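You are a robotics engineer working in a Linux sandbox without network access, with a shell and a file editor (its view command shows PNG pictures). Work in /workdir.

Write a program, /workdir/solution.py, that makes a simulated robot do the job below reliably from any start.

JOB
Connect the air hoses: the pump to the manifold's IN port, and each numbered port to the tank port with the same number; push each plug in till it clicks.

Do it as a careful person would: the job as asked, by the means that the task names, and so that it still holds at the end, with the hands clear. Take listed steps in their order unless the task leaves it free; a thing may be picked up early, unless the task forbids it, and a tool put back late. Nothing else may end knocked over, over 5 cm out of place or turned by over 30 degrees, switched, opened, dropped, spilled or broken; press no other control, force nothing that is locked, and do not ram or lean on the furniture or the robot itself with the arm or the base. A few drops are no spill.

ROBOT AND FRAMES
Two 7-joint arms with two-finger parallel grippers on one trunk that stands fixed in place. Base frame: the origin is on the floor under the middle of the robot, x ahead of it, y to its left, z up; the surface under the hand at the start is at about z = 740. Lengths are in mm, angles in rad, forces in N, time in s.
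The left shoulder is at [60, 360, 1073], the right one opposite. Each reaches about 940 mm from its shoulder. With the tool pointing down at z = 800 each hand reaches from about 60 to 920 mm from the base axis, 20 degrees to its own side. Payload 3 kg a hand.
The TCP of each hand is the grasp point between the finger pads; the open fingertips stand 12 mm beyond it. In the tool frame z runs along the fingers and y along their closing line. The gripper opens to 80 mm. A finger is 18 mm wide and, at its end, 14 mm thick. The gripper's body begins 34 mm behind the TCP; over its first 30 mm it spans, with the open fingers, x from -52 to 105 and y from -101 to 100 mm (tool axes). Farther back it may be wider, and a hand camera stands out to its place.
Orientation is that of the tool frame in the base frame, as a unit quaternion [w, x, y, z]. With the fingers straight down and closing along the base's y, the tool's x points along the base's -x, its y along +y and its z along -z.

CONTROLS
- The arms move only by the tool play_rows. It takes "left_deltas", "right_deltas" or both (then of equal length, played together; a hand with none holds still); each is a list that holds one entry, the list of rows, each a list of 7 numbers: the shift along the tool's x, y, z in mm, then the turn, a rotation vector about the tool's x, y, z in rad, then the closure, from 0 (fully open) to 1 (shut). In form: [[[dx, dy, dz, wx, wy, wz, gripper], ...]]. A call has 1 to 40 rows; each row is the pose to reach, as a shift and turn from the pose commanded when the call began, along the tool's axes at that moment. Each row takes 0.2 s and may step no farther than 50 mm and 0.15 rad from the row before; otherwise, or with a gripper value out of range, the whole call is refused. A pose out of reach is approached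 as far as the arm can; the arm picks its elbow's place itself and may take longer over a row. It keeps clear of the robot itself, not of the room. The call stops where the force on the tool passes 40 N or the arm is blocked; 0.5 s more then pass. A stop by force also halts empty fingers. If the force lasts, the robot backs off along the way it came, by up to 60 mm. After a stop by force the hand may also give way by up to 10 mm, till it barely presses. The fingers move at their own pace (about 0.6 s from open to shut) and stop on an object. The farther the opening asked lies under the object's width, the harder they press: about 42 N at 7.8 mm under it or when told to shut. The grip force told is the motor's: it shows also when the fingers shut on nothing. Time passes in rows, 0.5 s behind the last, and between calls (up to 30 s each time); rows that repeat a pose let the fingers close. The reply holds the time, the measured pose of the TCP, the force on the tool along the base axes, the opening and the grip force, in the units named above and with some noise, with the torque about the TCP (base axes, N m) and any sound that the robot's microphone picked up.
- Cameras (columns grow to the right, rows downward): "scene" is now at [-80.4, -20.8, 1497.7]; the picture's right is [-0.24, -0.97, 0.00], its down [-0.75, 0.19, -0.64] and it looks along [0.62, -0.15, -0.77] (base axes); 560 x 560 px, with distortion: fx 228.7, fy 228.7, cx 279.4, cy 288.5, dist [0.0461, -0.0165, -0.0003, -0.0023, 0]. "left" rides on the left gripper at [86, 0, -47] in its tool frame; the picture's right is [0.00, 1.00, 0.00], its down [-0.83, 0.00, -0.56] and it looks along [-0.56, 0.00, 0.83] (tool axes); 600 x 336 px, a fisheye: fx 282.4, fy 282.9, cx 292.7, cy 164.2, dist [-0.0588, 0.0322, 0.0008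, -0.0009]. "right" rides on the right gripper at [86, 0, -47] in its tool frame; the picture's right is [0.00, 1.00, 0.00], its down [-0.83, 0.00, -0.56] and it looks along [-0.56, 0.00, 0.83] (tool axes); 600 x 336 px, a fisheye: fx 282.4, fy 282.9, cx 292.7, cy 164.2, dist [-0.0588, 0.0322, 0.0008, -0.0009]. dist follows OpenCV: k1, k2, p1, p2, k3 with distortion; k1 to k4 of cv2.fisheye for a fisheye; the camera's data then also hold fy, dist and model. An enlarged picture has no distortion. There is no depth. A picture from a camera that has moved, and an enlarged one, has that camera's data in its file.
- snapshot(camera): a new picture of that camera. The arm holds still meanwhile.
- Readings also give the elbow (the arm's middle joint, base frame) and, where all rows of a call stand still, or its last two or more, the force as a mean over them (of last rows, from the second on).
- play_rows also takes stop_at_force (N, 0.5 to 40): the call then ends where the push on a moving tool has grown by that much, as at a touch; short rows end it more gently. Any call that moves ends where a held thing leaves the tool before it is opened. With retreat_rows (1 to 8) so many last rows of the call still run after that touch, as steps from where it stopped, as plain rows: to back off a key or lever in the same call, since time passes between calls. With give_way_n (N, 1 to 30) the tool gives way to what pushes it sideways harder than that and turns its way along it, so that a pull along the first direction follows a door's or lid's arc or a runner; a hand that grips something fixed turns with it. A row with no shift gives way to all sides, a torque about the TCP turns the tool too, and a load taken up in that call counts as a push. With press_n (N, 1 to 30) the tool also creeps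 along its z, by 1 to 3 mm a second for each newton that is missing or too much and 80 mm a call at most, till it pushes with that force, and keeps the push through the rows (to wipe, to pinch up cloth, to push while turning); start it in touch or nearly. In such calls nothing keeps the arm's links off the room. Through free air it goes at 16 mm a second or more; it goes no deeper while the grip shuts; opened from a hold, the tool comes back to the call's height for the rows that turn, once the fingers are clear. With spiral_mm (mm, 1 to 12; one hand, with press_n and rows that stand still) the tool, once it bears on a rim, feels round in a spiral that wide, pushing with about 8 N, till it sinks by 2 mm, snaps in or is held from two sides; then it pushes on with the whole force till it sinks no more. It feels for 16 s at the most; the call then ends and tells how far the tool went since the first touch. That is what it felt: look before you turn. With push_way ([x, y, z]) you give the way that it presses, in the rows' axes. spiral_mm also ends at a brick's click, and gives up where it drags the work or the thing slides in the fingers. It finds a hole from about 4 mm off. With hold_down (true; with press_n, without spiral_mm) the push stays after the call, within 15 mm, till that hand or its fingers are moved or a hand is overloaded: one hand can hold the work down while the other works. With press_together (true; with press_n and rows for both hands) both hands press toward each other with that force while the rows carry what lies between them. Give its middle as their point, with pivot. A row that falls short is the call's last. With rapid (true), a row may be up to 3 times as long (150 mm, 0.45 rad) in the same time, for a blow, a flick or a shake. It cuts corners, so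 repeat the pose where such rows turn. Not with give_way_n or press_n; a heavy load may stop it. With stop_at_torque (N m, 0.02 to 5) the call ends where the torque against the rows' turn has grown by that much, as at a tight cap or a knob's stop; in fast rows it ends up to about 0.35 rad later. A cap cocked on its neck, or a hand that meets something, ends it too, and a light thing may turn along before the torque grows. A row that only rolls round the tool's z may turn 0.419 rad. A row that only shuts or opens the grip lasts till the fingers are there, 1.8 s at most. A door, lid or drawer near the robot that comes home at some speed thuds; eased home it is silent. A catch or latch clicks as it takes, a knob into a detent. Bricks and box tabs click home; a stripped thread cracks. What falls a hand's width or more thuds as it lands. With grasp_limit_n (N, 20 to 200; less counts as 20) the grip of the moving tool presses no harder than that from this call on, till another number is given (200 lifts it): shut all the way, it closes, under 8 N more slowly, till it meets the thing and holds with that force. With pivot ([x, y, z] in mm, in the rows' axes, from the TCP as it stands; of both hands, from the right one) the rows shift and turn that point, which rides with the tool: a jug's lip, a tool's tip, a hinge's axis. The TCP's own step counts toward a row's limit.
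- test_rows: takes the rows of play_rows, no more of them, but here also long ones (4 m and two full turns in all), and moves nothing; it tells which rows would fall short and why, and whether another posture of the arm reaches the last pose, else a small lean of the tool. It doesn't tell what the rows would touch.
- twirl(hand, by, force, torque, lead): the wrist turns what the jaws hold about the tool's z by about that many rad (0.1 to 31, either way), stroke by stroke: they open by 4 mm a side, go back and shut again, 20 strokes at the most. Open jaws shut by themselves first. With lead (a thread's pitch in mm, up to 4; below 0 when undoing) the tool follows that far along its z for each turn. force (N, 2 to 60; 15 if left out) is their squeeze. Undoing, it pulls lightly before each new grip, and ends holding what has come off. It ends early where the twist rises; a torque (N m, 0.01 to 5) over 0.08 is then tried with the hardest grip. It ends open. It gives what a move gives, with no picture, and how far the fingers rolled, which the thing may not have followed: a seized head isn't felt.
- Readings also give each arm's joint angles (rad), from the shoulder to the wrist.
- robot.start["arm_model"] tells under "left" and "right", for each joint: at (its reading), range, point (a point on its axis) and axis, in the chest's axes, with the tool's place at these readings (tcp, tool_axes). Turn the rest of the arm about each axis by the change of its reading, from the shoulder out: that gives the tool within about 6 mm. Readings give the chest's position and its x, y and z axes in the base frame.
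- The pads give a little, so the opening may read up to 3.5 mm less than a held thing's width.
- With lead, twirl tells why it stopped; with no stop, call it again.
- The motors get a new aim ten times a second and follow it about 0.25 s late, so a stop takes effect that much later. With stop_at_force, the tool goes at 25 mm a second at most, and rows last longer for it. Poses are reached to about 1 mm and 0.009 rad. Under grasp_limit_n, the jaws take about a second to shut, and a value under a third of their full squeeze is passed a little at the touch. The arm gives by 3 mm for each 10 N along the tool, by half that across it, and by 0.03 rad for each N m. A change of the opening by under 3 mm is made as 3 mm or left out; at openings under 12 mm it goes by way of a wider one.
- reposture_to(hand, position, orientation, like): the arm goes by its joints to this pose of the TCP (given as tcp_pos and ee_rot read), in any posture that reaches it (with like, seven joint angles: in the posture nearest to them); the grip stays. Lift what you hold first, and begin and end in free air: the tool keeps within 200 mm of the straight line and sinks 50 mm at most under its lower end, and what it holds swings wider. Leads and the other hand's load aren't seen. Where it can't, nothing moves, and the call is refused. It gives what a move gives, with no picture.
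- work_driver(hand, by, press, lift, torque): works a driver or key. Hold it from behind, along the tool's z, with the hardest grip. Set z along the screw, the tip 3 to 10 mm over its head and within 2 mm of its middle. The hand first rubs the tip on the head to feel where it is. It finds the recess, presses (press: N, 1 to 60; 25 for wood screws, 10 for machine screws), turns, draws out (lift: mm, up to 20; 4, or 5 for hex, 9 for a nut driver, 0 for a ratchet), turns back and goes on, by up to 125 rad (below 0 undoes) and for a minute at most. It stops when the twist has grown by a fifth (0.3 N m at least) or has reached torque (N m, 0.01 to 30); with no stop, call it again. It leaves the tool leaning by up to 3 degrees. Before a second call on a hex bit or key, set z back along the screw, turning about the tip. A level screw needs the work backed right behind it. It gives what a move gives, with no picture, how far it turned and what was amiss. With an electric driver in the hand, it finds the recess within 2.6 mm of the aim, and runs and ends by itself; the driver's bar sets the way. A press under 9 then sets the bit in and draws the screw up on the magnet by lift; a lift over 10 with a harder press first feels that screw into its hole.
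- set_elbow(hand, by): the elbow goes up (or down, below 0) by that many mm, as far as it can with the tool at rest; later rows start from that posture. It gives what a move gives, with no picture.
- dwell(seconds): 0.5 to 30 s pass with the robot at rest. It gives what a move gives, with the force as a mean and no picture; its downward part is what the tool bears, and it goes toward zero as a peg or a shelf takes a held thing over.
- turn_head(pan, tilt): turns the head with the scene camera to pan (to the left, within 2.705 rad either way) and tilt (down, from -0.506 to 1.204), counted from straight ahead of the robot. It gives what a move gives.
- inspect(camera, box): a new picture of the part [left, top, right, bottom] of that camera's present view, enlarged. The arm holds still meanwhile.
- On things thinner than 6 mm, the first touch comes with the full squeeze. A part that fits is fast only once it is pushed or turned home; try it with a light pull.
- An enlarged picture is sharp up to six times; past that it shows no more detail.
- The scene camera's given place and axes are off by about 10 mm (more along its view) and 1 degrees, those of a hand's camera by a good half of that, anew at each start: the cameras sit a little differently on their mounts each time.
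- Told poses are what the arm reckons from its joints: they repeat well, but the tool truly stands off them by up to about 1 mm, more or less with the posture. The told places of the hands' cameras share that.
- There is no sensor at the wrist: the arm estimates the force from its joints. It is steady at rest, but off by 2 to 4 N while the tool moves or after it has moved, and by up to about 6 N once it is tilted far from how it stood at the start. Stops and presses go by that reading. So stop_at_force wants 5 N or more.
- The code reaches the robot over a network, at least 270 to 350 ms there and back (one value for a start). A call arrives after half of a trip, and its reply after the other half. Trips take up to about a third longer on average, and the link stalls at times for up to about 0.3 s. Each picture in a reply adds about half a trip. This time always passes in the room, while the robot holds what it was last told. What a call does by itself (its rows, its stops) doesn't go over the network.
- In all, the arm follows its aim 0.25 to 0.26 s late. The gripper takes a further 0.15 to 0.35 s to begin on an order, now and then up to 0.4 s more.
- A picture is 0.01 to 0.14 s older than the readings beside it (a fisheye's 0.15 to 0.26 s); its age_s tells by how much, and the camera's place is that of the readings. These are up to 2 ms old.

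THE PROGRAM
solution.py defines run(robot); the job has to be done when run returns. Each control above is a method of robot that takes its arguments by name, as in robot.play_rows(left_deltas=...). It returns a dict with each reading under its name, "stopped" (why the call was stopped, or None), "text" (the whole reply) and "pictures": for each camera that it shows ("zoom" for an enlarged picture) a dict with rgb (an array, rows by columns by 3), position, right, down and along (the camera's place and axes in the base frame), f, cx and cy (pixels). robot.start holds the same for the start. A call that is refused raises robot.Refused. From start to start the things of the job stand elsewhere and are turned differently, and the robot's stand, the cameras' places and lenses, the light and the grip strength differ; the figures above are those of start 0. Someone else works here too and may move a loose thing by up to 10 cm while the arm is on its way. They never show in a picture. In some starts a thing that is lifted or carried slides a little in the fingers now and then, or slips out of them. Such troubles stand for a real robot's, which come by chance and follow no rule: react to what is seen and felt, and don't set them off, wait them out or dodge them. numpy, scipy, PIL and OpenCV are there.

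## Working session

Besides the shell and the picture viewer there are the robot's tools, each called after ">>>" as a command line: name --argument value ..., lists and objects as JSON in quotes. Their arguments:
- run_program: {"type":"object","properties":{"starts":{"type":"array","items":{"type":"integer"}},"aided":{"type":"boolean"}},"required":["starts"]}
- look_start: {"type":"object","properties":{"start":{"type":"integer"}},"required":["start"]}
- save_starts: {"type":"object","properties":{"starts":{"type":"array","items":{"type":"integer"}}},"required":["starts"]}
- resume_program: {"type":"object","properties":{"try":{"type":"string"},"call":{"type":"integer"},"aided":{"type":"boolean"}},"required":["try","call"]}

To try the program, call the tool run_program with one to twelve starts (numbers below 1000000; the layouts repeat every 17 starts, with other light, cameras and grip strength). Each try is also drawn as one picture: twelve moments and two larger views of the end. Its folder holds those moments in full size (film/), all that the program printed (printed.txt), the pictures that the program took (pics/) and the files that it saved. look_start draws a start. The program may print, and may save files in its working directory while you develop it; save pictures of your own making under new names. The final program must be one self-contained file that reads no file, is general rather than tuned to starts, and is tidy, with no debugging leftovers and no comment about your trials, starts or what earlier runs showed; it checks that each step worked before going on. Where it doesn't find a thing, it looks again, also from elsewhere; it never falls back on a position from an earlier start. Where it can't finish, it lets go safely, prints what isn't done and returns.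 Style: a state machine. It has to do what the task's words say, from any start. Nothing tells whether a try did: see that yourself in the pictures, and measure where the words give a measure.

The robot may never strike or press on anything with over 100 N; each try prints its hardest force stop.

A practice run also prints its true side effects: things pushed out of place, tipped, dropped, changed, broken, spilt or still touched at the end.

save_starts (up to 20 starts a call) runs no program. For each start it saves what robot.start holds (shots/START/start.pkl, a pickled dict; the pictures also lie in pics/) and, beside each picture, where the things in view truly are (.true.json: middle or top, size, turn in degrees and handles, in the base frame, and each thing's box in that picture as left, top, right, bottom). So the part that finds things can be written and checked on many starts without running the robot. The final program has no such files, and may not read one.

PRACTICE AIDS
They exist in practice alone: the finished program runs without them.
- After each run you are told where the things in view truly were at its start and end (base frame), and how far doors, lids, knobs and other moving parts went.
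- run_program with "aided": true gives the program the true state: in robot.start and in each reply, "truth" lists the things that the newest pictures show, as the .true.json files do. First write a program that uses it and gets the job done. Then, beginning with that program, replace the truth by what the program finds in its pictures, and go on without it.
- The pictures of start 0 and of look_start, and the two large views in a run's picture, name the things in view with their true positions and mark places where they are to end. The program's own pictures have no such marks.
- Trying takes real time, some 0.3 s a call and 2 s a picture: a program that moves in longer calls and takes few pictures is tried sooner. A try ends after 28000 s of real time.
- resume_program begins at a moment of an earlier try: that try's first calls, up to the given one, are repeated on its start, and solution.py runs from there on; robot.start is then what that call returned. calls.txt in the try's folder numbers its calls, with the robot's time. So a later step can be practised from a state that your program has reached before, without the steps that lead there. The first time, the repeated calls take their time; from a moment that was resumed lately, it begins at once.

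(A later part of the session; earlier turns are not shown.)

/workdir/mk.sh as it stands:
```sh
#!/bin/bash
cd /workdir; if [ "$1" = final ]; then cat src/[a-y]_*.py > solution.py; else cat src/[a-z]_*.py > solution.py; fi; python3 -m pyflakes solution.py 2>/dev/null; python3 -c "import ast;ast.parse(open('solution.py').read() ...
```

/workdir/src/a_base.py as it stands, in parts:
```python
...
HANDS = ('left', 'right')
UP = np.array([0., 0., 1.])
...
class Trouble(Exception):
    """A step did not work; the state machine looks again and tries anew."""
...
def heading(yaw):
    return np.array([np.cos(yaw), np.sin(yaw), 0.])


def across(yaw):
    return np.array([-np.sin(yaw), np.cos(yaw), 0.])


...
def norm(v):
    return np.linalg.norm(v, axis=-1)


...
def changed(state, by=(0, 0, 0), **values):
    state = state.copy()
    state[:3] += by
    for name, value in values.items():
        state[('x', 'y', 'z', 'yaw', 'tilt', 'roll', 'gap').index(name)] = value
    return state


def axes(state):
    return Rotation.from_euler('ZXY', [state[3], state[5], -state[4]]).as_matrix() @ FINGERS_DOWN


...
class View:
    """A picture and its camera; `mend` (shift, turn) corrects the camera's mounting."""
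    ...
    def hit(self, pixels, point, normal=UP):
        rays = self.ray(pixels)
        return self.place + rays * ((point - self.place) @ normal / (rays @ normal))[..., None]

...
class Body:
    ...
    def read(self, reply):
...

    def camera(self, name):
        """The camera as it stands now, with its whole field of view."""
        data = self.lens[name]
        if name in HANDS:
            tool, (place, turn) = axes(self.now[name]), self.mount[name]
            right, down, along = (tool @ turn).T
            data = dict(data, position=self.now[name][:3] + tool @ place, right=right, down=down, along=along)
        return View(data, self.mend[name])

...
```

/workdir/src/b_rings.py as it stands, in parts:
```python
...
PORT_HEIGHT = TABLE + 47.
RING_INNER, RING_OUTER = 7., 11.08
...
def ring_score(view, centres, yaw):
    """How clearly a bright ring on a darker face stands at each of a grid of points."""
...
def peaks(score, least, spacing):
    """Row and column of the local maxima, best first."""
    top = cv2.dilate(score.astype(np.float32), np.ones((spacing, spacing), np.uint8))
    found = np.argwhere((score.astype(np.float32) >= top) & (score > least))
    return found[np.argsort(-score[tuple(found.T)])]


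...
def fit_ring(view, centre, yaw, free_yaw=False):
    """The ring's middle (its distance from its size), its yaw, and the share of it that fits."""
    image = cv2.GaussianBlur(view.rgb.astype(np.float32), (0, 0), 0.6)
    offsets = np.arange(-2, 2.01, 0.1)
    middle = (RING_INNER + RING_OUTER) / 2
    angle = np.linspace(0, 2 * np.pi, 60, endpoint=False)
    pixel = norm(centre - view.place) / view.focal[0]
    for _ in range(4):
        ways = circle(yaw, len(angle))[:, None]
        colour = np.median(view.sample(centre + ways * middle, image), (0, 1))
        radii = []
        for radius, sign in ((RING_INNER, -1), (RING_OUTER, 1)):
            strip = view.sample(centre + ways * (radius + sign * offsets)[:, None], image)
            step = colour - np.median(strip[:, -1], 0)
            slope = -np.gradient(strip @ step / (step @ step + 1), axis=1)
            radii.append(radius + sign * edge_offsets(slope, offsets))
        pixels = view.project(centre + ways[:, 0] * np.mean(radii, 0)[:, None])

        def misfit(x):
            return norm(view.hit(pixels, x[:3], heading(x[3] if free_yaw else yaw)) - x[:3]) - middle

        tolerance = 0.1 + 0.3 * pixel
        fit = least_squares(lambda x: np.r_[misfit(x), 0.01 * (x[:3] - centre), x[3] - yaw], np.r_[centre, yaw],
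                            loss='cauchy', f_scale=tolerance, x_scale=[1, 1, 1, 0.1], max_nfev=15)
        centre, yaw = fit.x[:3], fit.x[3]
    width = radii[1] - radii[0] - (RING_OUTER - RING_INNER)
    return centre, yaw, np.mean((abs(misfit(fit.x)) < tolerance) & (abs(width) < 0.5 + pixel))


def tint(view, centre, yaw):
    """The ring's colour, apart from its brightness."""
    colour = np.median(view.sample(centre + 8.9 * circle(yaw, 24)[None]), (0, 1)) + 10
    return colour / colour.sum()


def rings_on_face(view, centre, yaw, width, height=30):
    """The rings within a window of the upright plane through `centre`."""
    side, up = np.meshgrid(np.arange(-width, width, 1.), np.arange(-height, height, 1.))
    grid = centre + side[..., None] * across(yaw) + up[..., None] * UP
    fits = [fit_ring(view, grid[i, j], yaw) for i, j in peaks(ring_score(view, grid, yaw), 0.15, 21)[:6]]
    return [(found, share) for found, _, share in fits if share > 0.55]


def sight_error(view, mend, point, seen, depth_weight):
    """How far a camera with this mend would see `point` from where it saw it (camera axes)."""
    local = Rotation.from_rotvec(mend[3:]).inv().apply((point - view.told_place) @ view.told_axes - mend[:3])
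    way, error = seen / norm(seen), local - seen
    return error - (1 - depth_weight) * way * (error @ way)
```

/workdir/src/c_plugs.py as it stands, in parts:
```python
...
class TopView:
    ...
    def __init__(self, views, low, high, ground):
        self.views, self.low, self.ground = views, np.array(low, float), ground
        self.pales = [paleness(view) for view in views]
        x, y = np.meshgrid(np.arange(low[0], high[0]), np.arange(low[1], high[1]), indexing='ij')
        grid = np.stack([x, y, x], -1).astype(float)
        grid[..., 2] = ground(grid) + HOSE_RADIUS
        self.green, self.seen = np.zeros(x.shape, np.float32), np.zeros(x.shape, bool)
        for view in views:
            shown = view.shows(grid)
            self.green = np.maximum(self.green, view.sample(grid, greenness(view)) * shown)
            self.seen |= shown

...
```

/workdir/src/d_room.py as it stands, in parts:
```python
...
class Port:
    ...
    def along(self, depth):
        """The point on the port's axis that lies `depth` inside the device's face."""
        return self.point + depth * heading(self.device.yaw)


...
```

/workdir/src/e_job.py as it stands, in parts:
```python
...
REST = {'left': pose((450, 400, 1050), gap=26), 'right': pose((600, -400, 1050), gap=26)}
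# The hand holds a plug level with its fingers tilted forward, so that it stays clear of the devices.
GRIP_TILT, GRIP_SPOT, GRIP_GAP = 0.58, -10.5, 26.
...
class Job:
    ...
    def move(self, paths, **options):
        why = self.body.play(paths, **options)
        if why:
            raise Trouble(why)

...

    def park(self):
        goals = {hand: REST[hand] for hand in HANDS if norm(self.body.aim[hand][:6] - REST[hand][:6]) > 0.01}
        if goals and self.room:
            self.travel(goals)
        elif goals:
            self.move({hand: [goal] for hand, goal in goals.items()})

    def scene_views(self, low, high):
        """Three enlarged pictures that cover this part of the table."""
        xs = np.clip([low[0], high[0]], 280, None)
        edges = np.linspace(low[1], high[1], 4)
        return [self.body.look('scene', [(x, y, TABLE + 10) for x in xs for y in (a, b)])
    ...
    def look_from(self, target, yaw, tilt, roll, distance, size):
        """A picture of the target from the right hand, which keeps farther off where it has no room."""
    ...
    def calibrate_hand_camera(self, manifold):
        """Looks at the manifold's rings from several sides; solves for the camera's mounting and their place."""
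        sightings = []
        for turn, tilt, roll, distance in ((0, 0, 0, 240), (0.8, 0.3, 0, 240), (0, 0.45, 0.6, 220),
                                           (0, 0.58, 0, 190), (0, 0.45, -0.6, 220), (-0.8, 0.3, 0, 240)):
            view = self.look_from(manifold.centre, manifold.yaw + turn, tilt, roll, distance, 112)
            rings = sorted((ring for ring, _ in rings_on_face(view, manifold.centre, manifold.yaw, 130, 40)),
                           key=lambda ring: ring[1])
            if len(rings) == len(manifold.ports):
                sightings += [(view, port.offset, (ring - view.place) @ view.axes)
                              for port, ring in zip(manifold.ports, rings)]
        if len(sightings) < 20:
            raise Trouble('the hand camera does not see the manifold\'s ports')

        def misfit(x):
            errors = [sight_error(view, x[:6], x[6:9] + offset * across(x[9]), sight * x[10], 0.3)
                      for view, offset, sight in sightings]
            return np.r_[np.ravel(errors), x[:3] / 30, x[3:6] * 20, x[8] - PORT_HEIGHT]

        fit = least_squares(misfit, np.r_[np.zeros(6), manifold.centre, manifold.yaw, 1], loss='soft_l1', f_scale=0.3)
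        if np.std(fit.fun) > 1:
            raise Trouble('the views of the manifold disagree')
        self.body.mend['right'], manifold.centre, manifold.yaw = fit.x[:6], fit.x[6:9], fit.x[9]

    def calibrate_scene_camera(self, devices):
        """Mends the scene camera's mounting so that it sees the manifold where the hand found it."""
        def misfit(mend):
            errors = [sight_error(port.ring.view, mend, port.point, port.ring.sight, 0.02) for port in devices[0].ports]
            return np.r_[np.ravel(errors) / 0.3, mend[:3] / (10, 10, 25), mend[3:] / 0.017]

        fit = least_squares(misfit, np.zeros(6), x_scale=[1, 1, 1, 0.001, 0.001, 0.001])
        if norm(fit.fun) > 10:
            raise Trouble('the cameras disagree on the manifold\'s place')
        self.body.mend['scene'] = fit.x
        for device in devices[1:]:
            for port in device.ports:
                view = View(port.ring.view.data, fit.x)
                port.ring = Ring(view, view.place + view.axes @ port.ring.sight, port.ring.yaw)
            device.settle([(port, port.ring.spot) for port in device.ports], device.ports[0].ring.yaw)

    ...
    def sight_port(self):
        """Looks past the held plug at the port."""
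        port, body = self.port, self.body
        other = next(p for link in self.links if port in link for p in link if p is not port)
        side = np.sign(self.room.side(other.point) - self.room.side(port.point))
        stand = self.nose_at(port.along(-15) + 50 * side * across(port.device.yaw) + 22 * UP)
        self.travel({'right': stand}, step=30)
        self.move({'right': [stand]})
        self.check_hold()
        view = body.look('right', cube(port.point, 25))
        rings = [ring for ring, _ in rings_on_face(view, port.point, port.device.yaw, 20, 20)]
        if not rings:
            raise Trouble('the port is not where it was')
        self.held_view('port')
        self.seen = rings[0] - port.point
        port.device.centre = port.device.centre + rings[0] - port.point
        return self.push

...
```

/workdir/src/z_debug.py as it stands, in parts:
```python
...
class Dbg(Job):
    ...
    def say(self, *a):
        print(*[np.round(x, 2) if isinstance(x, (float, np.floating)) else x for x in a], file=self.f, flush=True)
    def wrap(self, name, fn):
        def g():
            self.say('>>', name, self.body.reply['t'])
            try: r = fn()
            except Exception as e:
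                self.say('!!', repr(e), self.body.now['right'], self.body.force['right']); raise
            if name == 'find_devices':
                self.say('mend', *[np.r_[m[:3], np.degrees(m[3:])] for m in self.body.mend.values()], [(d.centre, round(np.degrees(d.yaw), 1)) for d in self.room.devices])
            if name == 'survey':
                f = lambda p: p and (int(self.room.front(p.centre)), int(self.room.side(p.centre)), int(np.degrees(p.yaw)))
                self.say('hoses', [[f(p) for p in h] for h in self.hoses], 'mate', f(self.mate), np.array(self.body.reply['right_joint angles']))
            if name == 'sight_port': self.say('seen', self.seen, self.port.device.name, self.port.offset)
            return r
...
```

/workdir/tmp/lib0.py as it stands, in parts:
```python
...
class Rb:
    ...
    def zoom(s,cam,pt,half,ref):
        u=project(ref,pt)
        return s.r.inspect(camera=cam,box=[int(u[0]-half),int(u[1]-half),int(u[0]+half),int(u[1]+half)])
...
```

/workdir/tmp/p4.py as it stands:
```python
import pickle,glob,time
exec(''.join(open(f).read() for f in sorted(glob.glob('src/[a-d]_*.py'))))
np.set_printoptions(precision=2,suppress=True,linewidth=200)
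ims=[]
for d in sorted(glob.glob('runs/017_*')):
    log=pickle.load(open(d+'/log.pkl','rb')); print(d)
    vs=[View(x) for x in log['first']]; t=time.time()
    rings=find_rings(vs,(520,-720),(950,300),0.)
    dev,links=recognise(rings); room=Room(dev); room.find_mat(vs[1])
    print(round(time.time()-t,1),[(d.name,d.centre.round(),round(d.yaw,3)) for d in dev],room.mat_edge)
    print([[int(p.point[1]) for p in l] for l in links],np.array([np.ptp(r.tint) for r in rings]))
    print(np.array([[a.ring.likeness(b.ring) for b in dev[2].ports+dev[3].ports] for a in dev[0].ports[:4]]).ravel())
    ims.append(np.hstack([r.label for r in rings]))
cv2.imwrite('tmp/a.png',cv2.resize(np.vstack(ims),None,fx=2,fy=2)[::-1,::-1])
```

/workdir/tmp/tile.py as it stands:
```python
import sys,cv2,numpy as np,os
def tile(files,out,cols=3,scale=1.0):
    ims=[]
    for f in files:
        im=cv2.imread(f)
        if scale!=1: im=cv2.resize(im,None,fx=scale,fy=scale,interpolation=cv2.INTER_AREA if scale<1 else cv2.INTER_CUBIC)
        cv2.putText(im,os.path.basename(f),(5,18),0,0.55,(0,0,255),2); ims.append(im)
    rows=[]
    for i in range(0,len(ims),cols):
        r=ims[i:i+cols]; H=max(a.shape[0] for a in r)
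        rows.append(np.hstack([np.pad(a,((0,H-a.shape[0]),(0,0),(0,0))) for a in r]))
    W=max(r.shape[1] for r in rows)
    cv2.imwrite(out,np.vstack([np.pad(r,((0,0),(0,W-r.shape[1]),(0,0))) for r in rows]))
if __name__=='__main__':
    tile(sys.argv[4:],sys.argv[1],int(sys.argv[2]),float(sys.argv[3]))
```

View /workdir/tmp/a.png

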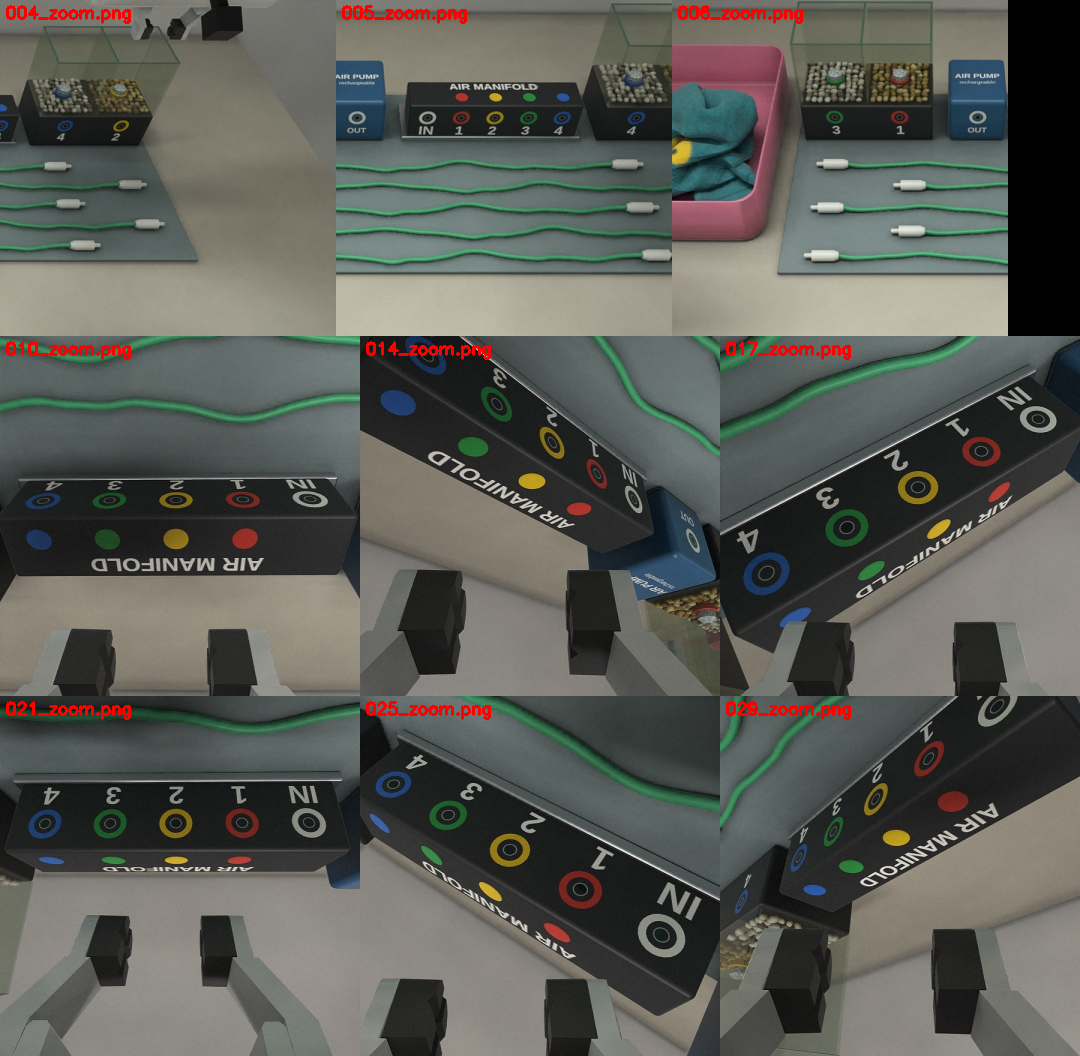

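```bash
cd /workdir && python3 - <<'E'
s=open('/workdir/src/e_job.py').read()
old=s[s.index("        sightings = []\n"):s.index("    def calibrate_scene_camera")]
new='''        def misfit(x):
            errors = [sight_error(view, x[:6], x[6:9] + port.offset * across(x[9]), sight * x[10], 0.3)
                      for view, port, sight in sightings]
            return np.r_[np.ravel(errors), x[:3] / 30, x[3:6] * 20, x[8] - PORT_HEIGHT]

        sightings = []
        for turn, tilt, roll, distance in ((0, 0.58, 0, 190), (0, 0, 0, 240), (0.7, 0.3, 0, 250),
                                           (0, 0.45, 0.6, 220), (0, 0.45, -0.6, 220), (-0.7, 0.3, 0, 250)):
            view = self.look_from(manifold.along(-15), manifold.yaw + turn, tilt, roll, distance, 120)
            rings = sorted(rings_on_face(view, manifold.centre, manifold.yaw, 130, 40), key=lambda ring: ring[1])
            if len(rings) == len(manifold.ports):
                pairs = list(zip(manifold.ports, rings))
            else:
                pairs = [(port, ring) for port in manifold.ports for ring in rings
                         if sightings and norm(ring - port.point) < 18]
            if pairs:
                sightings += [(view, port, (ring - view.place) @ view.axes) for port, ring in pairs]
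                fit = least_squares(misfit, np.r_[np.zeros(6), manifold.centre, manifold.yaw, 1], loss='soft_l1', f_scale=0.3)
                self.body.mend['right'], manifold.centre, manifold.yaw = fit.x[:6], np.r_[fit.x[6:8], PORT_HEIGHT], fit.x[9]
        if len(sightings) < 20 or np.std(fit.fun) > 1:
            raise Trouble('the views of the manifold disagree')
        self.fit = fit

'''
s=s.replace(old,new).replace("manifold.along(-15)","manifold.centre - 15 * heading(manifold.yaw)")
s=s.replace("[ring for ring, _ in rings_on_face(view, port.point, port.device.yaw, 20, 20)]","rings_on_face(view, port.point, port.device.yaw, 20, 20)")
open('/workdir/src/e_job.py','w').write(s)
s=open('/workdir/src/b_rings.py').read()
s=s.replace("return [(found, share) for found, _, share in fits if share > 0.55]","return [found for found, _, share in fits if share > 0.55]")
open('/workdir/src/b_rings.py','w').write(s)
s=open('/workdir/src/c_plugs.py').read()
s=s.replace("views, np.array(low, float), ground","views, np.array(low[:2], float), ground")
open('/workdir/src/c_plugs.py','w').write(s)
s=open('/workdir/src/z_debug.py').read()
s=s.replace("self.say('mend',","self.say('mend', len(self.fit.fun), np.std(self.fit.fun), self.fit.x[8], 100*self.fit.x[10],")
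open('/workdir/src/z_debug.py','w').write(s)
E
./mk.sh
```

```text
(no output)
```

>>> run_program --starts '[0]' --aided true

```text
start 0: the program ran to its end; ended at 37 s after 24 calls; force stops 0; side effects: none; picture: runs/020_start0/film.png
truly, at the start (base frame, mm): green air hose middle [687.0, -126.0, 748.0]; hose plug middle [685.0, 144.0, 751.0], turned -164.0 degrees; hose plug middle [688.0, -395.0, 752.0], turned -32.0 degrees; green air hose middle [649.0, -226.0, 748.0]; hose plug middle [648.0, 44.0, 751.0], turned -164.0 degrees; hose plug middle [651.0, -495.0, 752.0], turned -32.0 degrees; green air hose middle [611.0, -126.0, 748.0]; hose plug middle [609.0, 143.0, 751.0], turned -164.0 degrees; hose plug middle [612.0, -395.0, 751.0], turned -9.0 degrees; green air hose middle [573.0, -226.0, 748.0]; hose plug middle [572.0, 43.0, 751.0], turned -156.0 degrees; hose plug middle [575.0, -496.0, 751.0], turned -9.0 degrees; green air hose middle [535.0, -126.0, 748.0]; hose plug middle [533.0, 143.0, 751.0], turned -155.0 degrees; hose plug middle [536.0, -396.0, 751.0], turned -9.0 degrees; blue and yellow twin tank middle [784.0, -450.0, 822.0], turned -90.0 degrees
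truly, at the end (base frame, mm): green air hose middle [687.0, -126.0, 748.0]; hose plug middle [685.0, 144.0, 751.0], turned -164.0 degrees; hose plug middle [688.0, -395.0, 752.0], turned -32.0 degrees; green air hose middle [649.0, -226.0, 748.0]; hose plug middle [648.0, 44.0, 751.0], turned -164.0 degrees; hose plug middle [651.0, -495.0, 752.0], turned -32.0 degrees; green air hose middle [611.0, -126.0, 748.0]; hose plug middle [609.0, 143.0, 751.0], turned -164.0 degrees; hose plug middle [612.0, -395.0, 751.0], turned -9.0 degrees; green air hose middle [573.0, -226.0, 748.0]; hose plug middle [572.0, 43.0, 751.0], turned -156.0 degrees; hose plug middle [575.0, -496.0, 751.0], turned -9.0 degrees; green air hose middle [535.0, -126.0, 748.0]; hose plug middle [533.0, 143.0, 751.0], turned -155.0 degrees; hose plug middle [536.0, -396.0, 751.0], turned -9.0 degrees; grey rubber mat middle [675.0, -176.0, 742.0], turned -90.0 degrees
find_devices: the views of the manifold disagree
not done
```

```bash
cd /workdir && cat runs/020_start0/pics/010_zoom.json; echo; cat > tmp/L.py <<'E'
import pickle,glob,time,json
exec(''.join(open(f).read() for f in sorted(glob.glob('/workdir/src/[a-y]_*.py'))))
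np.set_printoptions(precision=1,suppress=True,linewidth=200)
def load(f,mend=np.zeros(6)):
    d=json.load(open(f[:-4]+'.json')); d['rgb']=cv2.imread(f)[...,::-1].copy(); return View(d,mend)
E
cat > tmp/p5.py <<'E'
exec(open('tmp/L.py').read())
M=np.array([737,-223,787.])
for f in sorted(glob.glob('runs/020_start0/pics/*zoom.png'))[3:]:
    v=load(f)
    side, up = np.meshgrid(np.arange(-130, 130, 1.), np.arange(-40, 40, 1.))
    grid = M + side[..., None] * across(0) + up[..., None] * UP
    sc=ring_score(v,grid,0); pk=peaks(sc,0.15,21)[:8]
    print(f)
    for i,j in pk:
        c,_,s=fit_ring(v,grid[i,j],0); print('  ',round(float(sc[i,j]),2),grid[i,j]-M,c-M,round(s,2))
E
python3 tmp/p5.py
```

```text
{"position": [565.0, -225.1, 861.0], "right": [0.0042, 1.0, 0.0014], "down": [0.3854, -0.0029, 0.9227], "along": [0.9227, -0.0034, -0.3854], "f": 368.8, "cx": 296.5, "cy": 283.1, "age_s": 0.193}
runs/020_start0/pics/010_zoom.png
   1.08 [ 0. 88. -9.] [-10.1  82.4  -4.2] 1.0
   1.04 [ 0. -5. -9.] [-7.9 -5.  -4.9] 1.0
   0.92 [ 0. 41. -9.] [-8.9 38.8 -4.6] 1.0
   0.78 [  0. -96.  -8.] [ -5.6 -93.3  -5.7] 1.0
   0.71 [  0. -51.  -9.] [ -6.8 -49.   -5.3] 1.0
runs/020_start0/pics/014_zoom.png
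   0.86 [  0.  -5. -17.] [-10.7  -4.4   0.5] 1.0
   0.8 [  0.  92. -19.] [-12.5  82.7   2.2] 1.0
   0.66 [  0. -99. -16.] [ -8.9 -92.5  -1.4] 1.0
   0.64 [  0.  43. -18.] [-11.7  39.2   1.4] 1.0
   0.55 [  0. -52. -17.] [-132.2   -1.   207.5] 0.47
runs/020_start0/pics/017_zoom.png
   1.03 [ 0. -5. -8.] [ -6.3 -10.4  -1.2] 1.0
   0.97 [  0.  88. -10.] [-8.2 75.9 -0.6] 1.0
   0.85 [ 0. 41. -9.] [-7.3 32.8 -0.9] 1.0
   0.82 [  0. -96.  -7.] [ -4.3 -97.1  -1.9] 1.0
   0.67 [  0. -51.  -8.] [ -5.5 -53.7  -1.4] 1.0
runs/020_start0/pics/021_zoom.png
   1.11 [  0.  96. -10.] [-187.7  -67.2   83.7] 1.0
   1.07 [  0.   2. -10.] [-9.1 -0.9 -4.8] 1.0
   0.97 [  0.  49. -10.] [-10.4  42.7  -4.4] 1.0
   0.82 [  0. -90.  -9.] [ -6.7 -88.6  -5.7] 1.0
   0.7 [  0. -44. -10.] [ -7.9 -44.7  -5.2] 1.0
runs/020_start0/pics/025_zoom.png
   1.1 [ 0. 82. -5.] [-9.9 80.6 -0.4] 1.0
   1.07 [  0. -10.  -5.] [-8.5 -7.3 -1.1] 1.0
   0.95 [ 0. 36. -5.] [-9.2 36.7 -0.7] 1.0
   0.86 [   0. -101.   -5.] [ -6.9 -95.6  -1.8] 1.0
   0.7 [  0. -55.  -5.] [ -7.8 -51.3  -1.4] 1.0
runs/020_start0/pics/029_zoom.png
   1.14 [  0.  88. -14.] [-11.4  89.9  -2.4] 1.0
   0.96 [  0.  -5. -13.] [-9.5  1.5 -3.9] 1.0
   0.93 [  0.  41. -14.] [-170.6  122.1  163.7] 0.65
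   0.75 [  0. -97. -13.] [ -7.4 -87.7  -5.5] 1.0
   0.63 [  0. -51. -13.] [-170.6  107.7  152. ] 0.18
```

```bash
cd /workdir && python3 - <<'E'
s=open('/workdir/src/b_rings.py').read()
old=s[s.index("        def misfit(x):"):s.index("def tint(")]
new='''        def misfit(change):
            moved = centre + change[:3]
            return norm(view.hit(pixels, moved, heading(yaw + free_yaw * change[3])) - moved) - middle

        tolerance = 0.1 + 0.3 * pixel
        fit = least_squares(lambda x: np.r_[misfit(x), 0.01 * x[:3], x[3]], np.zeros(4),
                            loss='cauchy', f_scale=tolerance * slack, x_scale=[1, 1, 1, 0.02], max_nfev=12)
        off = abs(misfit(fit.x))
        centre, yaw = centre + fit.x[:3], yaw + fit.x[3]
    width = radii[1] - radii[0] - (RING_OUTER - RING_INNER)
    sound = norm(centre - guess) < 0.25 * norm(guess - view.place)
    return centre, yaw, sound * np.mean((off < tolerance) & (abs(width) < 0.5 + pixel))


'''
s=s.replace(old,new).replace("    for _ in range(4):\n        ways","    guess = centre\n    for slack in (4, 2, 1, 1):\n        ways")
open('/workdir/src/b_rings.py','w').write(s)
E
python3 tmp/p5.py | awk '/runs/{printf "\n"} {printf "%s", substr($0,index($0,"] [")+2)}'; python3 tmp/p4.py 2>/dev/null | grep manif
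```

```text
uns/020_start0/pics/010_zoom.png[-10.1  82.4  -4.2] 1.0[-7.9 -5.  -4.9] 1.0[-8.9 38.8 -4.6] 1.0[ -5.6 -93.3  -5.7] 1.0[ -6.8 -49.   -5.3] 1.0
uns/020_start0/pics/014_zoom.png[-10.7  -4.4   0.5] 1.0[-12.5  82.7   2.2] 1.0[ -8.9 -92.5  -1.4] 1.0[-11.7  39.2   1.4] 1.0[ -9.9 -48.3  -0.3] 1.0
uns/020_start0/pics/017_zoom.png[ -6.4 -10.4  -1.2] 1.0[-8.2 75.9 -0.6] 1.0[-7.3 32.8 -0.9] 1.0[ -4.3 -97.1  -1.9] 1.0[ -5.5 -53.7  -1.4] 1.0
uns/020_start0/pics/021_zoom.png[-11.5  86.2  -4. ] 1.0[-9.1 -0.9 -4.8] 1.0[-10.4  42.7  -4.4] 1.0[ -6.6 -88.6  -5.7] 1.0[ -7.9 -44.7  -5.2] 1.0
uns/020_start0/pics/025_zoom.png[-9.9 80.6 -0.4] 1.0[-8.5 -7.3 -1.1] 1.0[-9.2 36.7 -0.7] 1.0[ -6.9 -95.6  -1.8] 1.0[ -7.8 -51.3  -1.4] 1.0
uns/020_start0/pics/029_zoom.png[-11.4  89.9  -2.4] 1.0[-9.5  1.5 -3.9] 1.0[-10.3  45.7  -3.3] 1.0[ -7.4 -87.7  -5.5] 1.0[ -8.5 -42.9  -4.7] 1.01.9 [('manifold', array([ 789., -325.,  787.]), np.float64(0.008)), ('pump', array([ 788., -142.,  787.]), np.float64(0.018)), ('right tank', array([ 791., -554.,  787.]), np.float64(0.008)), ('left tank', array([787.,   4., 787.]), np.float64(0.008))] 232.0
1.8 [('manifold', array([ 728., -238.,  787.]), np.float64(0.023)), ('pump', array([723., -62., 787.]), np.float64(-0.002)), ('right tank', array([ 733., -463.,  787.]), np.float64(0.023)), ('left tank', array([720.,  77., 787.]), np.float64(0.024))] 222.0
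1.8 [('manifold', array([ 768., -235.,  787.]), np.float64(-0.001)), ('pump', array([768., -54., 787.]), np.float64(0.006)), ('right tank', array([ 768., -464.,  787.]), np.float64(-0.001)), ('left tank', array([768.,  91., 787.]), np.float64(-0.002))] 228.0
1.8 [('manifold', array([ 729., -228.,  787.]), np.float64(-0.029)), ('pump', array([734., -49., 787.]), np.float64(-0.024)), ('right tank', array([ 723., -453.,  787.]), np.float64(-0.028)), ('left tank', array([738.,  93., 787.]), np.float64(-0.029))] 226.0
1.9 [('manifold', array([ 737., -235.,  787.]), np.float64(-0.015)), ('pump', array([740., -59., 787.]), np.float64(-0.024)), ('right tank', array([ 734., -459.,  787.]), np.float64(-0.015)), ('left tank', array([742.,  81., 787.]), np.float64(-0.014))] 222.0
1.9 [('manifold', array([ 735., -256.,  787.]), np.float64(0.01)), ('pump', array([733., -76., 787.]), np.float64(0.015)), ('right tank', array([ 737., -481.,  787.]), np.float64(0.01)), ('left tank', array([732.,  67., 787.]), np.float64(0.01))] 227.0
```

```bash
cd /workdir && ./mk.sh
```

```text
(no output)
```

>>> run_program --starts '[0]' --aided true

```text
start 0: the program ran to its end; ended at 67 s after 38 calls; force stops 0; side effects: none; picture: runs/021_start0/film.png
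truly, at the start (base frame, mm): green air hose middle [687.0, -126.0, 748.0]; hose plug middle [685.0, 144.0, 751.0], turned -164.0 degrees; hose plug middle [688.0, -395.0, 752.0], turned -32.0 degrees; green air hose middle [649.0, -226.0, 748.0]; hose plug middle [648.0, 44.0, 751.0], turned -164.0 degrees; hose plug middle [651.0, -495.0, 752.0], turned -32.0 degrees; green air hose middle [611.0, -126.0, 748.0]; hose plug middle [609.0, 143.0, 751.0], turned -164.0 degrees; hose plug middle [612.0, -395.0, 751.0], turned -9.0 degrees; green air hose middle [573.0, -226.0, 748.0]; hose plug middle [572.0, 43.0, 751.0], turned -156.0 degrees; hose plug middle [575.0, -496.0, 751.0], turned -9.0 degrees; green air hose middle [535.0, -126.0, 748.0]; hose plug middle [533.0, 143.0, 751.0], turned -155.0 degrees; hose plug middle [536.0, -396.0, 751.0], turned -9.0 degrees; blue and yellow twin tank middle [784.0, -450.0, 822.0], turned -90.0 degrees
truly, at the end (base frame, mm): green air hose middle [687.0, -126.0, 748.0]; hose plug middle [685.0, 144.0, 751.0], turned -164.0 degrees; hose plug middle [688.0, -395.0, 751.0], turned -6.0 degrees; green air hose middle [649.0, -226.0, 748.0]; hose plug middle [648.0, 44.0, 751.0], turned -164.0 degrees; hose plug middle [651.0, -495.0, 751.0], turned -6.0 degrees; green air hose middle [611.0, -126.0, 748.0]; hose plug middle [609.0, 143.0, 751.0], turned -164.0 degrees; hose plug middle [612.0, -395.0, 751.0], turned -5.0 degrees; green air hose middle [573.0, -226.0, 748.0]; hose plug middle [572.0, 43.0, 751.0], turned -168.0 degrees; hose plug middle [575.0, -496.0, 751.0], turned -5.0 degrees; green air hose middle [347.0, -128.0, 743.0]; hose plug middle [344.0, 141.0, 747.0], turned -169.0 degrees; hose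 plug middle [350.0, -398.0, 747.0], turned -2.0 degrees; blue and yellow twin tank middle [784.0, -450.0, 822.0], turned -90.0 degrees
survey: the next plug is not in sight
not done
```

```bash
cd /workdir && cat runs/021_start0/log.txt; python3 tmp/tile.py tmp/a.png 3 0.8 $(ls runs/021_start0/pics/*zoom.png | tail -n 6)
```

```text
>> find_devices 0.0
mend 97 0.21 788.67 100.02 [ 2.1  3.1 -3.4 -0.5 -0.  -0.3] [ 6.2  7.8  3.8 -0.3 -0.5 -0. ] [0. 0. 0. 0. 0. 0.] [(array([ 736.3, -223.4,  787. ]), np.float64(0.5)), (array([735.1, -42.9, 787. ]), np.float64(0.2)), (array([ 738.1, -450.5,  787. ]), np.float64(0.4)), (array([733.9, 100.2, 787. ]), np.float64(0.4))]
>> survey 36.9
hoses [[(49, -171, -90), (49, 367, 90)], [(87, -271, -90), (87, 267, 90)], [(125, -171, -90), (126, 367, 89)], [(163, -271, -90), (164, 267, 90)], [(201, -171, -90), (202, 367, 90)]] mate None [ 1.5  0.1 -1.6  2.1  0.1  1.  -0.1]
>> spread 40.6
>> survey 58.9
!! Trouble('the next plug is not in sight') [ 599.9 -400.3 1050.1   -0.    -0.    -0.    26.4] [-0.3 -1.   0. ]
>> recover 65.7
```

View /workdir/tmp/a.png

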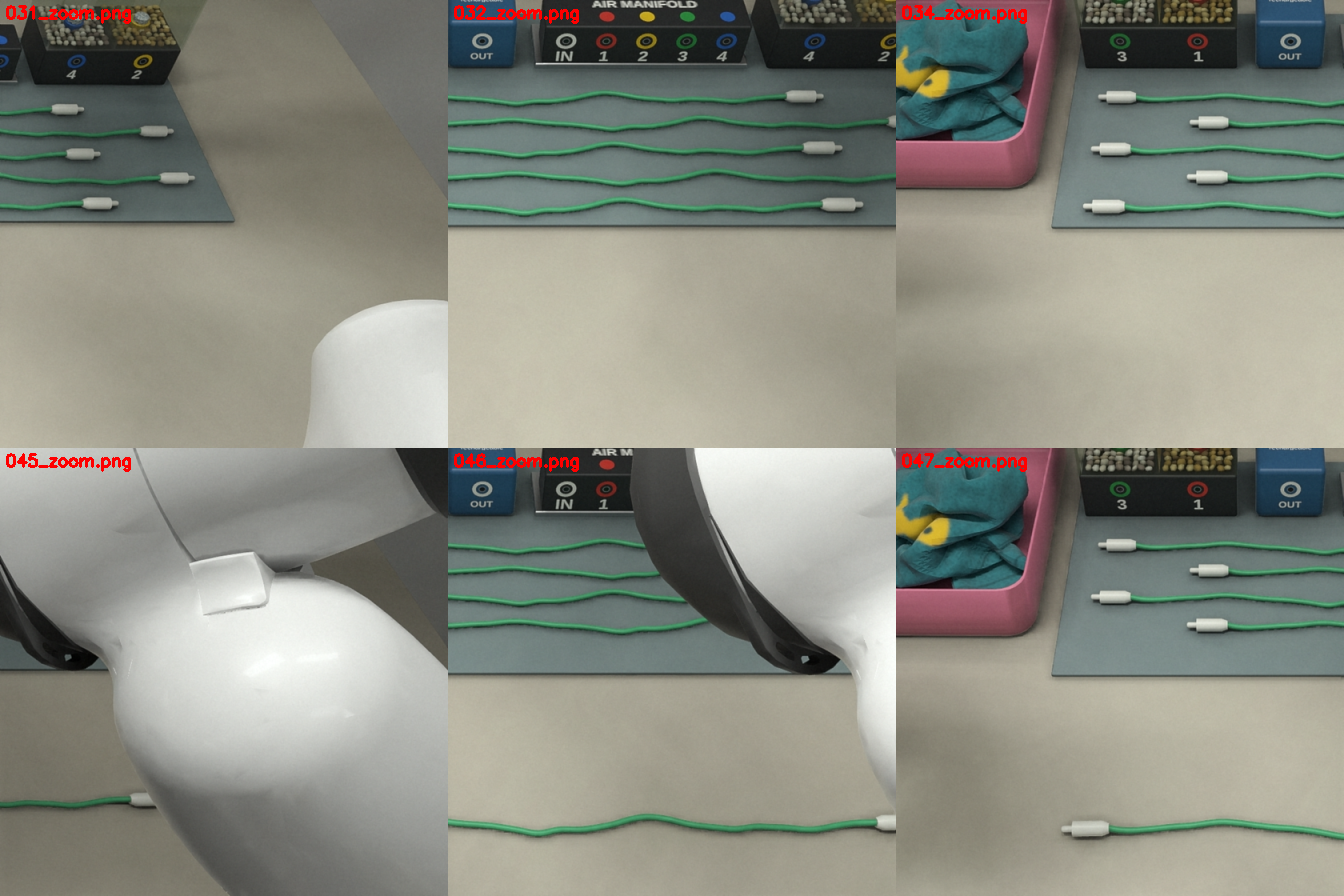

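```bash
cd /workdir && python3 - <<'E'
s=open('/workdir/src/e_job.py').read()
s=s.replace("""# The hand holds a plug level""","""REST_JOINTS = {'left': (0.1, -0.4, 0, 2.5, 0, 1, 0.1), 'right': (-0.07, 0, 0, 2.2, 0, 0.95, -0.07)}
# The hand holds a plug level""")
s=s.replace("""    def park(self):
""","""    def park(self):
        \"\"\"Takes the hands and the elbows out of the scene camera's view.\"\"\"
""")
s=s.replace("""            self.move({hand: [goal] for hand, goal in goals.items()})

""","""            self.move({hand: [goal] for hand, goal in goals.items()})
        for hand in HANDS:
            if abs(np.subtract(self.body.reply[hand + '_joint angles'], REST_JOINTS[hand])).max() > 0.35:
                self.body.reposture(hand, REST[hand], REST_JOINTS[hand])

""")
open('/workdir/src/e_job.py','w').write(s)
s=open('/workdir/src/a_base.py').read()
s=s.replace("""    def camera(self, name):""","""    def reposture(self, hand, state, joints):
        orientation = np.roll(Rotation.from_matrix(axes(state)).as_quat(), 1)
        reply = self.robot.reposture_to(hand=hand, position=state[:3].tolist(), orientation=orientation.tolist(),
                                        like=list(joints))
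        self.aim[hand] = changed(state, gap=self.aim[hand][6])
        self.read(reply)
        if reply['stopped']:
            self.aim[hand] = self.now[hand].copy()

    def camera(self, name):""")
open('/workdir/src/a_base.py','w').write(s)
E
./mk.sh
```

```text
(no output)
```

>>> run_program --starts '[0]' --aided true

```text
start 0: the program ran to its end; ended at 243 s after 120 calls; force stops 0; side effects: air hose b is still touched; picture: runs/022_start0/film.png
truly, at the start (base frame, mm): green air hose middle [687.0, -126.0, 748.0]; hose plug middle [685.0, 144.0, 751.0], turned -164.0 degrees; hose plug middle [688.0, -395.0, 752.0], turned -32.0 degrees; green air hose middle [649.0, -226.0, 748.0]; hose plug middle [648.0, 44.0, 751.0], turned -164.0 degrees; hose plug middle [651.0, -495.0, 752.0], turned -32.0 degrees; green air hose middle [611.0, -126.0, 748.0]; hose plug middle [609.0, 143.0, 751.0], turned -164.0 degrees; hose plug middle [612.0, -395.0, 751.0], turned -9.0 degrees; green air hose middle [573.0, -226.0, 748.0]; hose plug middle [572.0, 43.0, 751.0], turned -156.0 degrees; hose plug middle [575.0, -496.0, 751.0], turned -9.0 degrees; green air hose middle [535.0, -126.0, 748.0]; hose plug middle [533.0, 143.0, 751.0], turned -155.0 degrees; hose plug middle [536.0, -396.0, 751.0], turned -9.0 degrees; blue and yellow twin tank middle [784.0, -450.0, 822.0], turned -90.0 degrees
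truly, at the end (base frame, mm): green air hose middle [621.0, -85.0, 755.0]; hose plug middle [620.0, 174.0, 752.0], turned -176.0 degrees; hose plug middle [730.0, -267.0, 786.0], turned 102.0 degrees; green air hose middle [563.0, -226.0, 748.0]; hose plug middle [566.0, 43.0, 752.0], turned -9.0 degrees; hose plug middle [564.0, -495.0, 752.0], turned -175.0 degrees; green air hose middle [458.0, -127.0, 743.0]; hose plug middle [457.0, 142.0, 746.0], turned -179.0 degrees; hose plug middle [459.0, -396.0, 747.0], turned -4.0 degrees; green air hose middle [403.0, -227.0, 743.0]; hose plug middle [402.0, 42.0, 746.0], turned -179.0 degrees; hose plug middle [405.0, -497.0, 747.0], turned -4.0 degrees; green air hose middle [348.0, -128.0, 743.0]; hose plug middle [346.0, 142.0, 747.0], turned -105.0 degrees; hose plug middle [349.0, -397.0, 747.0], turned -2.0 degrees; air manifold middle [777.0, -222.0, 776.0], turned -88.0 degrees
push: the plug did not click
not done
```

```bash
cd /workdir && cat runs/022_start0/log.txt; python3 tmp/tile.py tmp/a.png 3 0.7 $(ls runs/022_start0/pics/*zoom.png | tail -n 6)
```

```text
>> find_devices 0.0
mend 97 0.24 788.66 99.97 [ 1.8  3.1 -4.4 -0.5 -0.1 -0.2] [ 7.   7.4  3.8 -0.4 -0.7  0.1] [0. 0. 0. 0. 0. 0.] [(array([ 736.4, -223.4,  787. ]), np.float64(0.3)), (array([735.5, -42.9, 787. ]), np.float64(0.2)), (array([ 737.6, -450.5,  787. ]), np.float64(0.3)), (array([734.7, 100.4, 787. ]), np.float64(0.3))]
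>> survey 37.1
hoses [[(49, -171, -90), (49, 367, 90)], [(87, -271, -91), (88, 267, 89)], [(125, -171, -90), (126, 367, 90)], [(164, -271, -90), (164, 267, 89)], [(202, -171, -90), (202, 367, 90)]] mate None [ 0.5  0.  -0.5  2.1  0.   1.  -0.1]
>> spread 44.3
>> survey 60.9
hoses [[(49, -171, -90), (49, 367, 90)], [(87, -271, -90), (88, 267, 89)], [(125, -171, -90), (126, 367, 90)], [(164, -271, -90), (164, 267, 89)], [(389, -172, -90), (390, 366, 90)]] mate None [ 0.1  0.  -0.1  2.1 -0.   1.  -0.1]
>> spread 76.3
>> survey 91.9
hoses [[(49, -171, -90), (49, 367, 90)], [(87, -271, -91), (88, 267, 89)], [(125, -171, -89), (126, 367, 90)], [(334, -271, -90), (335, 266, 90)], [(389, -172, -90), (390, 366, 90)]] mate None [ 0.2  0.  -0.3  2.1  0.   1.  -0.1]
>> spread 96.3
>> survey 112.2
hoses [[(49, -171, -90), (49, 367, 90)], [(87, -271, -91), (88, 267, 89)], [(279, -171, -89), (279, 367, 90)], [(334, -271, -90), (335, 266, 90)], [(390, -172, -90), (390, 366, 90)]] mate None [ 0.1  0.  -0.1  2.1  0.   1.  -0.1]
>> spread 118.6
>> survey 131.6
hoses [[(49, -171, -90), (49, 367, 90)], [(174, -270, -87), (170, 266, 82)], [(279, -171, -89), (279, 367, 90)], [(334, -271, -90), (335, 266, 90)], [(390, -172, -90), (390, 366, 90)]] mate None [-0.   0.  -0.1  2.1  0.   1.  -0.1]
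>> spread 135.5
>> survey 148.2
hoses [[(119, -170, -89), (113, 367, 81)], [(174, -270, -87), (170, 266, 82)], [(279, -171, -89), (279, 367, 90)], [(334, -271, -90), (335, 266, 90)], [(389, -172, -90), (390, 366, 90)]] mate None [ 0.1  0.  -0.2  2.1  0.   1.  -0.1]
>> pick 153.4
ground plug true - model [0.1 0.3 0.2] 90 11.7
>> sight_port 176.8
port plug true - model [-0.8 -0.4 -0.8] 90 11.7
seen [-0.2  0.1  1.7] manifold -44.0
>> push 182.9
aligned plug true - model [-0.3 -0.6 -0.3] 90 11.7
    -2.0 [-2.   1.3  0. ] 0.0 [ 0.4  0.2 -0.5] [[772.0, -223.0, -90.0]] 
    -1.0 [-1.2  1.1 -0.1] -0.8 [ 1.   0.7 -1.6] [[772.0, -223.0, -90.0]] 
    0.0 [0.2 1.  0.1] -1.4 [ 0.3  0.5 -1.4] [[772.0, -223.0, -90.0]] 
    1.0 [ 0.8  0.9 -0.2] -0.7 [ 1.2 -0.8 -1.7] [[772.0, -223.0, -90.0]] 
    2.0 [1.1 1.  0.4] -1.59 [ 1.1  0.7 -2. ] [[772.0, -223.0, -90.0]] 
    3.0 [ 2.2  0.9 -2.4] -1.5 [-0.1  0.6 -5.8] [[772.0, -223.0, -90.0]] 
    4.0 [ 3.   1.  -1.7] -0.3 [-1.5  0.2 -5.4] [[772.0, -223.0, -90.0]] 
    5.0 [ 4.  1. -1.] 1.1 [-2.2 -1.  -4.3] [[772.0, -223.0, -90.0]] 
    6.0 [ 4.7  0.8 -1. ] 1.81 [-3.5  0.6 -4.9] [[772.0, -223.0, -90.0]] 
    7.0 [ 5.3  0.9 -0.7] 3.1 [-2.8 -1.3 -5. ] [[773.0, -223.0, -90.0]] 
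    8.0 [ 6.3  0.8 -0.9] 2.41 [-3.1 -0.1 -4.6] [[773.0, -223.0, -90.0]] 
    9.0 [ 6.8  0.8 -0.9] 2.71 [-6.6 -0.4 -3.1] [[773.0, -223.0, -90.0]] 
    9.7 [ 7.6  0.8 -0.9] 6.21 [-4.7  0.1 -3.7] [[774.0, -223.0, -89.0]] 
    10.7 [ 9.5  0.3 -1. ] 4.31 [-4.4 -1.6 -3.9] [[775.0, -223.0, -89.0]] 
    11.7 [ 9.6  0.4 -0.8] 4.01 [-4.2 -1.2 -3.7] [[775.0, -223.0, -89.0]] 
    12.7 [10.4  0.3 -1. ] 3.81 [-3.1 -2.5 -3.8] [[775.0, -223.0, -89.0]] 
    13.7 [11.5  0.4 -0.8] 2.72 [-4.4 -2.5 -4.8] [[776.0, -223.0, -88.0]] 
    14.7 [12.6  0.5 -1. ] 4.02 [-6.4  0.7 -4. ] [[777.0, -223.0, -88.0]] 
    15.45 [13.2  0.5 -1. ] 6.0 [-6.5 -1.1 -3.1] [[777.0, -222.0, -88.0]] 
    16.17 [13.7  0.9 -0.7] 6.11 [-2.5 -1.7 -5.2] [[777.0, -222.0, -88.0]] 
    17.17 [14.7  0.7 -0.7] 2.12 [-4.6 -1.7 -3.2] [[777.0, -222.0, -88.0]] 
!! Trouble('the plug did not click') [ 720.  -266.6  797.6    0.     0.6   -0.    11.2] [-4.6 -1.7 -3.2]
>> recover 242.4
```

View /workdir/tmp/a.png

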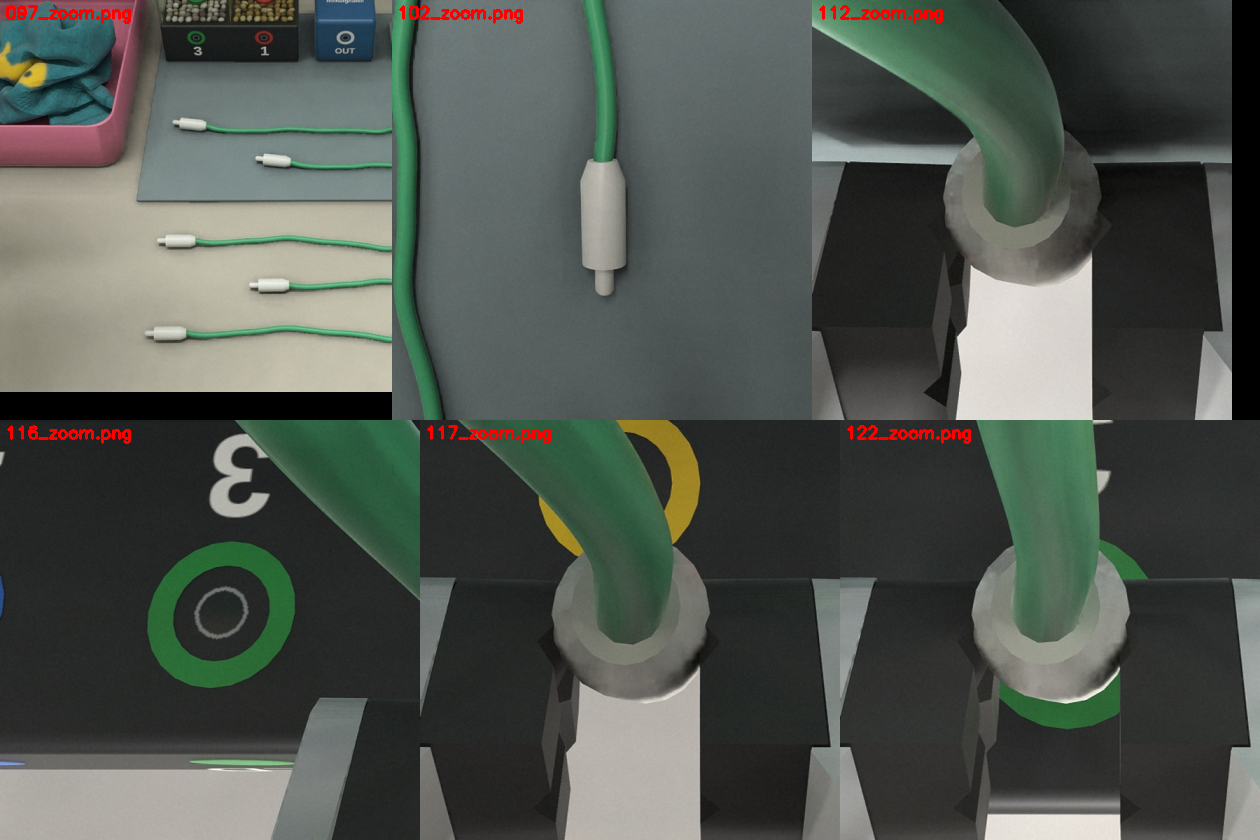

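```bash
cd /workdir && sed -n '90,101p' runs/022_start0/calls.txt | cut -c1-150; python3 -c "
import pickle
for e in pickle.load(open('runs/022_start0/log.pkl','rb')): print(e['tag'],e['now'].round(2),e['nose'].round(2),e['port'].round(2),round(e['yaw'],4))
print([t for t in e['truth'] if 'hose' not in t['name']])"
```

```text
90 177.1 s inspect
91 181.9 s play_rows
92 182.9 s play_rows
93 183.2 s inspect
94 183.7 s inspect
95 185.7 s play_rows
96 186.9 s play_rows
97 188.2 s play_rows
98 189.4 s play_rows
99 189.7 s inspect
100 192.3 s play_rows
101 194.7 s play_rows
ground [ 6.178e+02 -3.841e+02  7.613e+02 -1.560e+00  5.800e-01 -0.000e+00
  1.170e+01] [-20.93  -0.    24.95] [ 736.68 -267.4   787.  ] 0.0054
port [ 6.906e+02 -2.177e+02  8.181e+02  1.000e-02  5.800e-01  0.000e+00
  1.170e+01] [-20.93  -0.    24.95] [ 736.68 -267.4   787.  ] 0.0054
aligned [ 7.021e+02 -2.665e+02  7.986e+02  1.000e-02  5.800e-01  0.000e+00
  1.170e+01] [-20.93  -0.    24.95] [ 736.45 -267.27  788.7 ] 0.0054
[{'name': 'air manifold', 'centre': [772.0, -223.0, 776.0], 'size': [240.0, 70.0, 62.0], 'yaw': -90.0, 'tilt': 0, 'foot_top_z': [745.0, 807.0]}]
```

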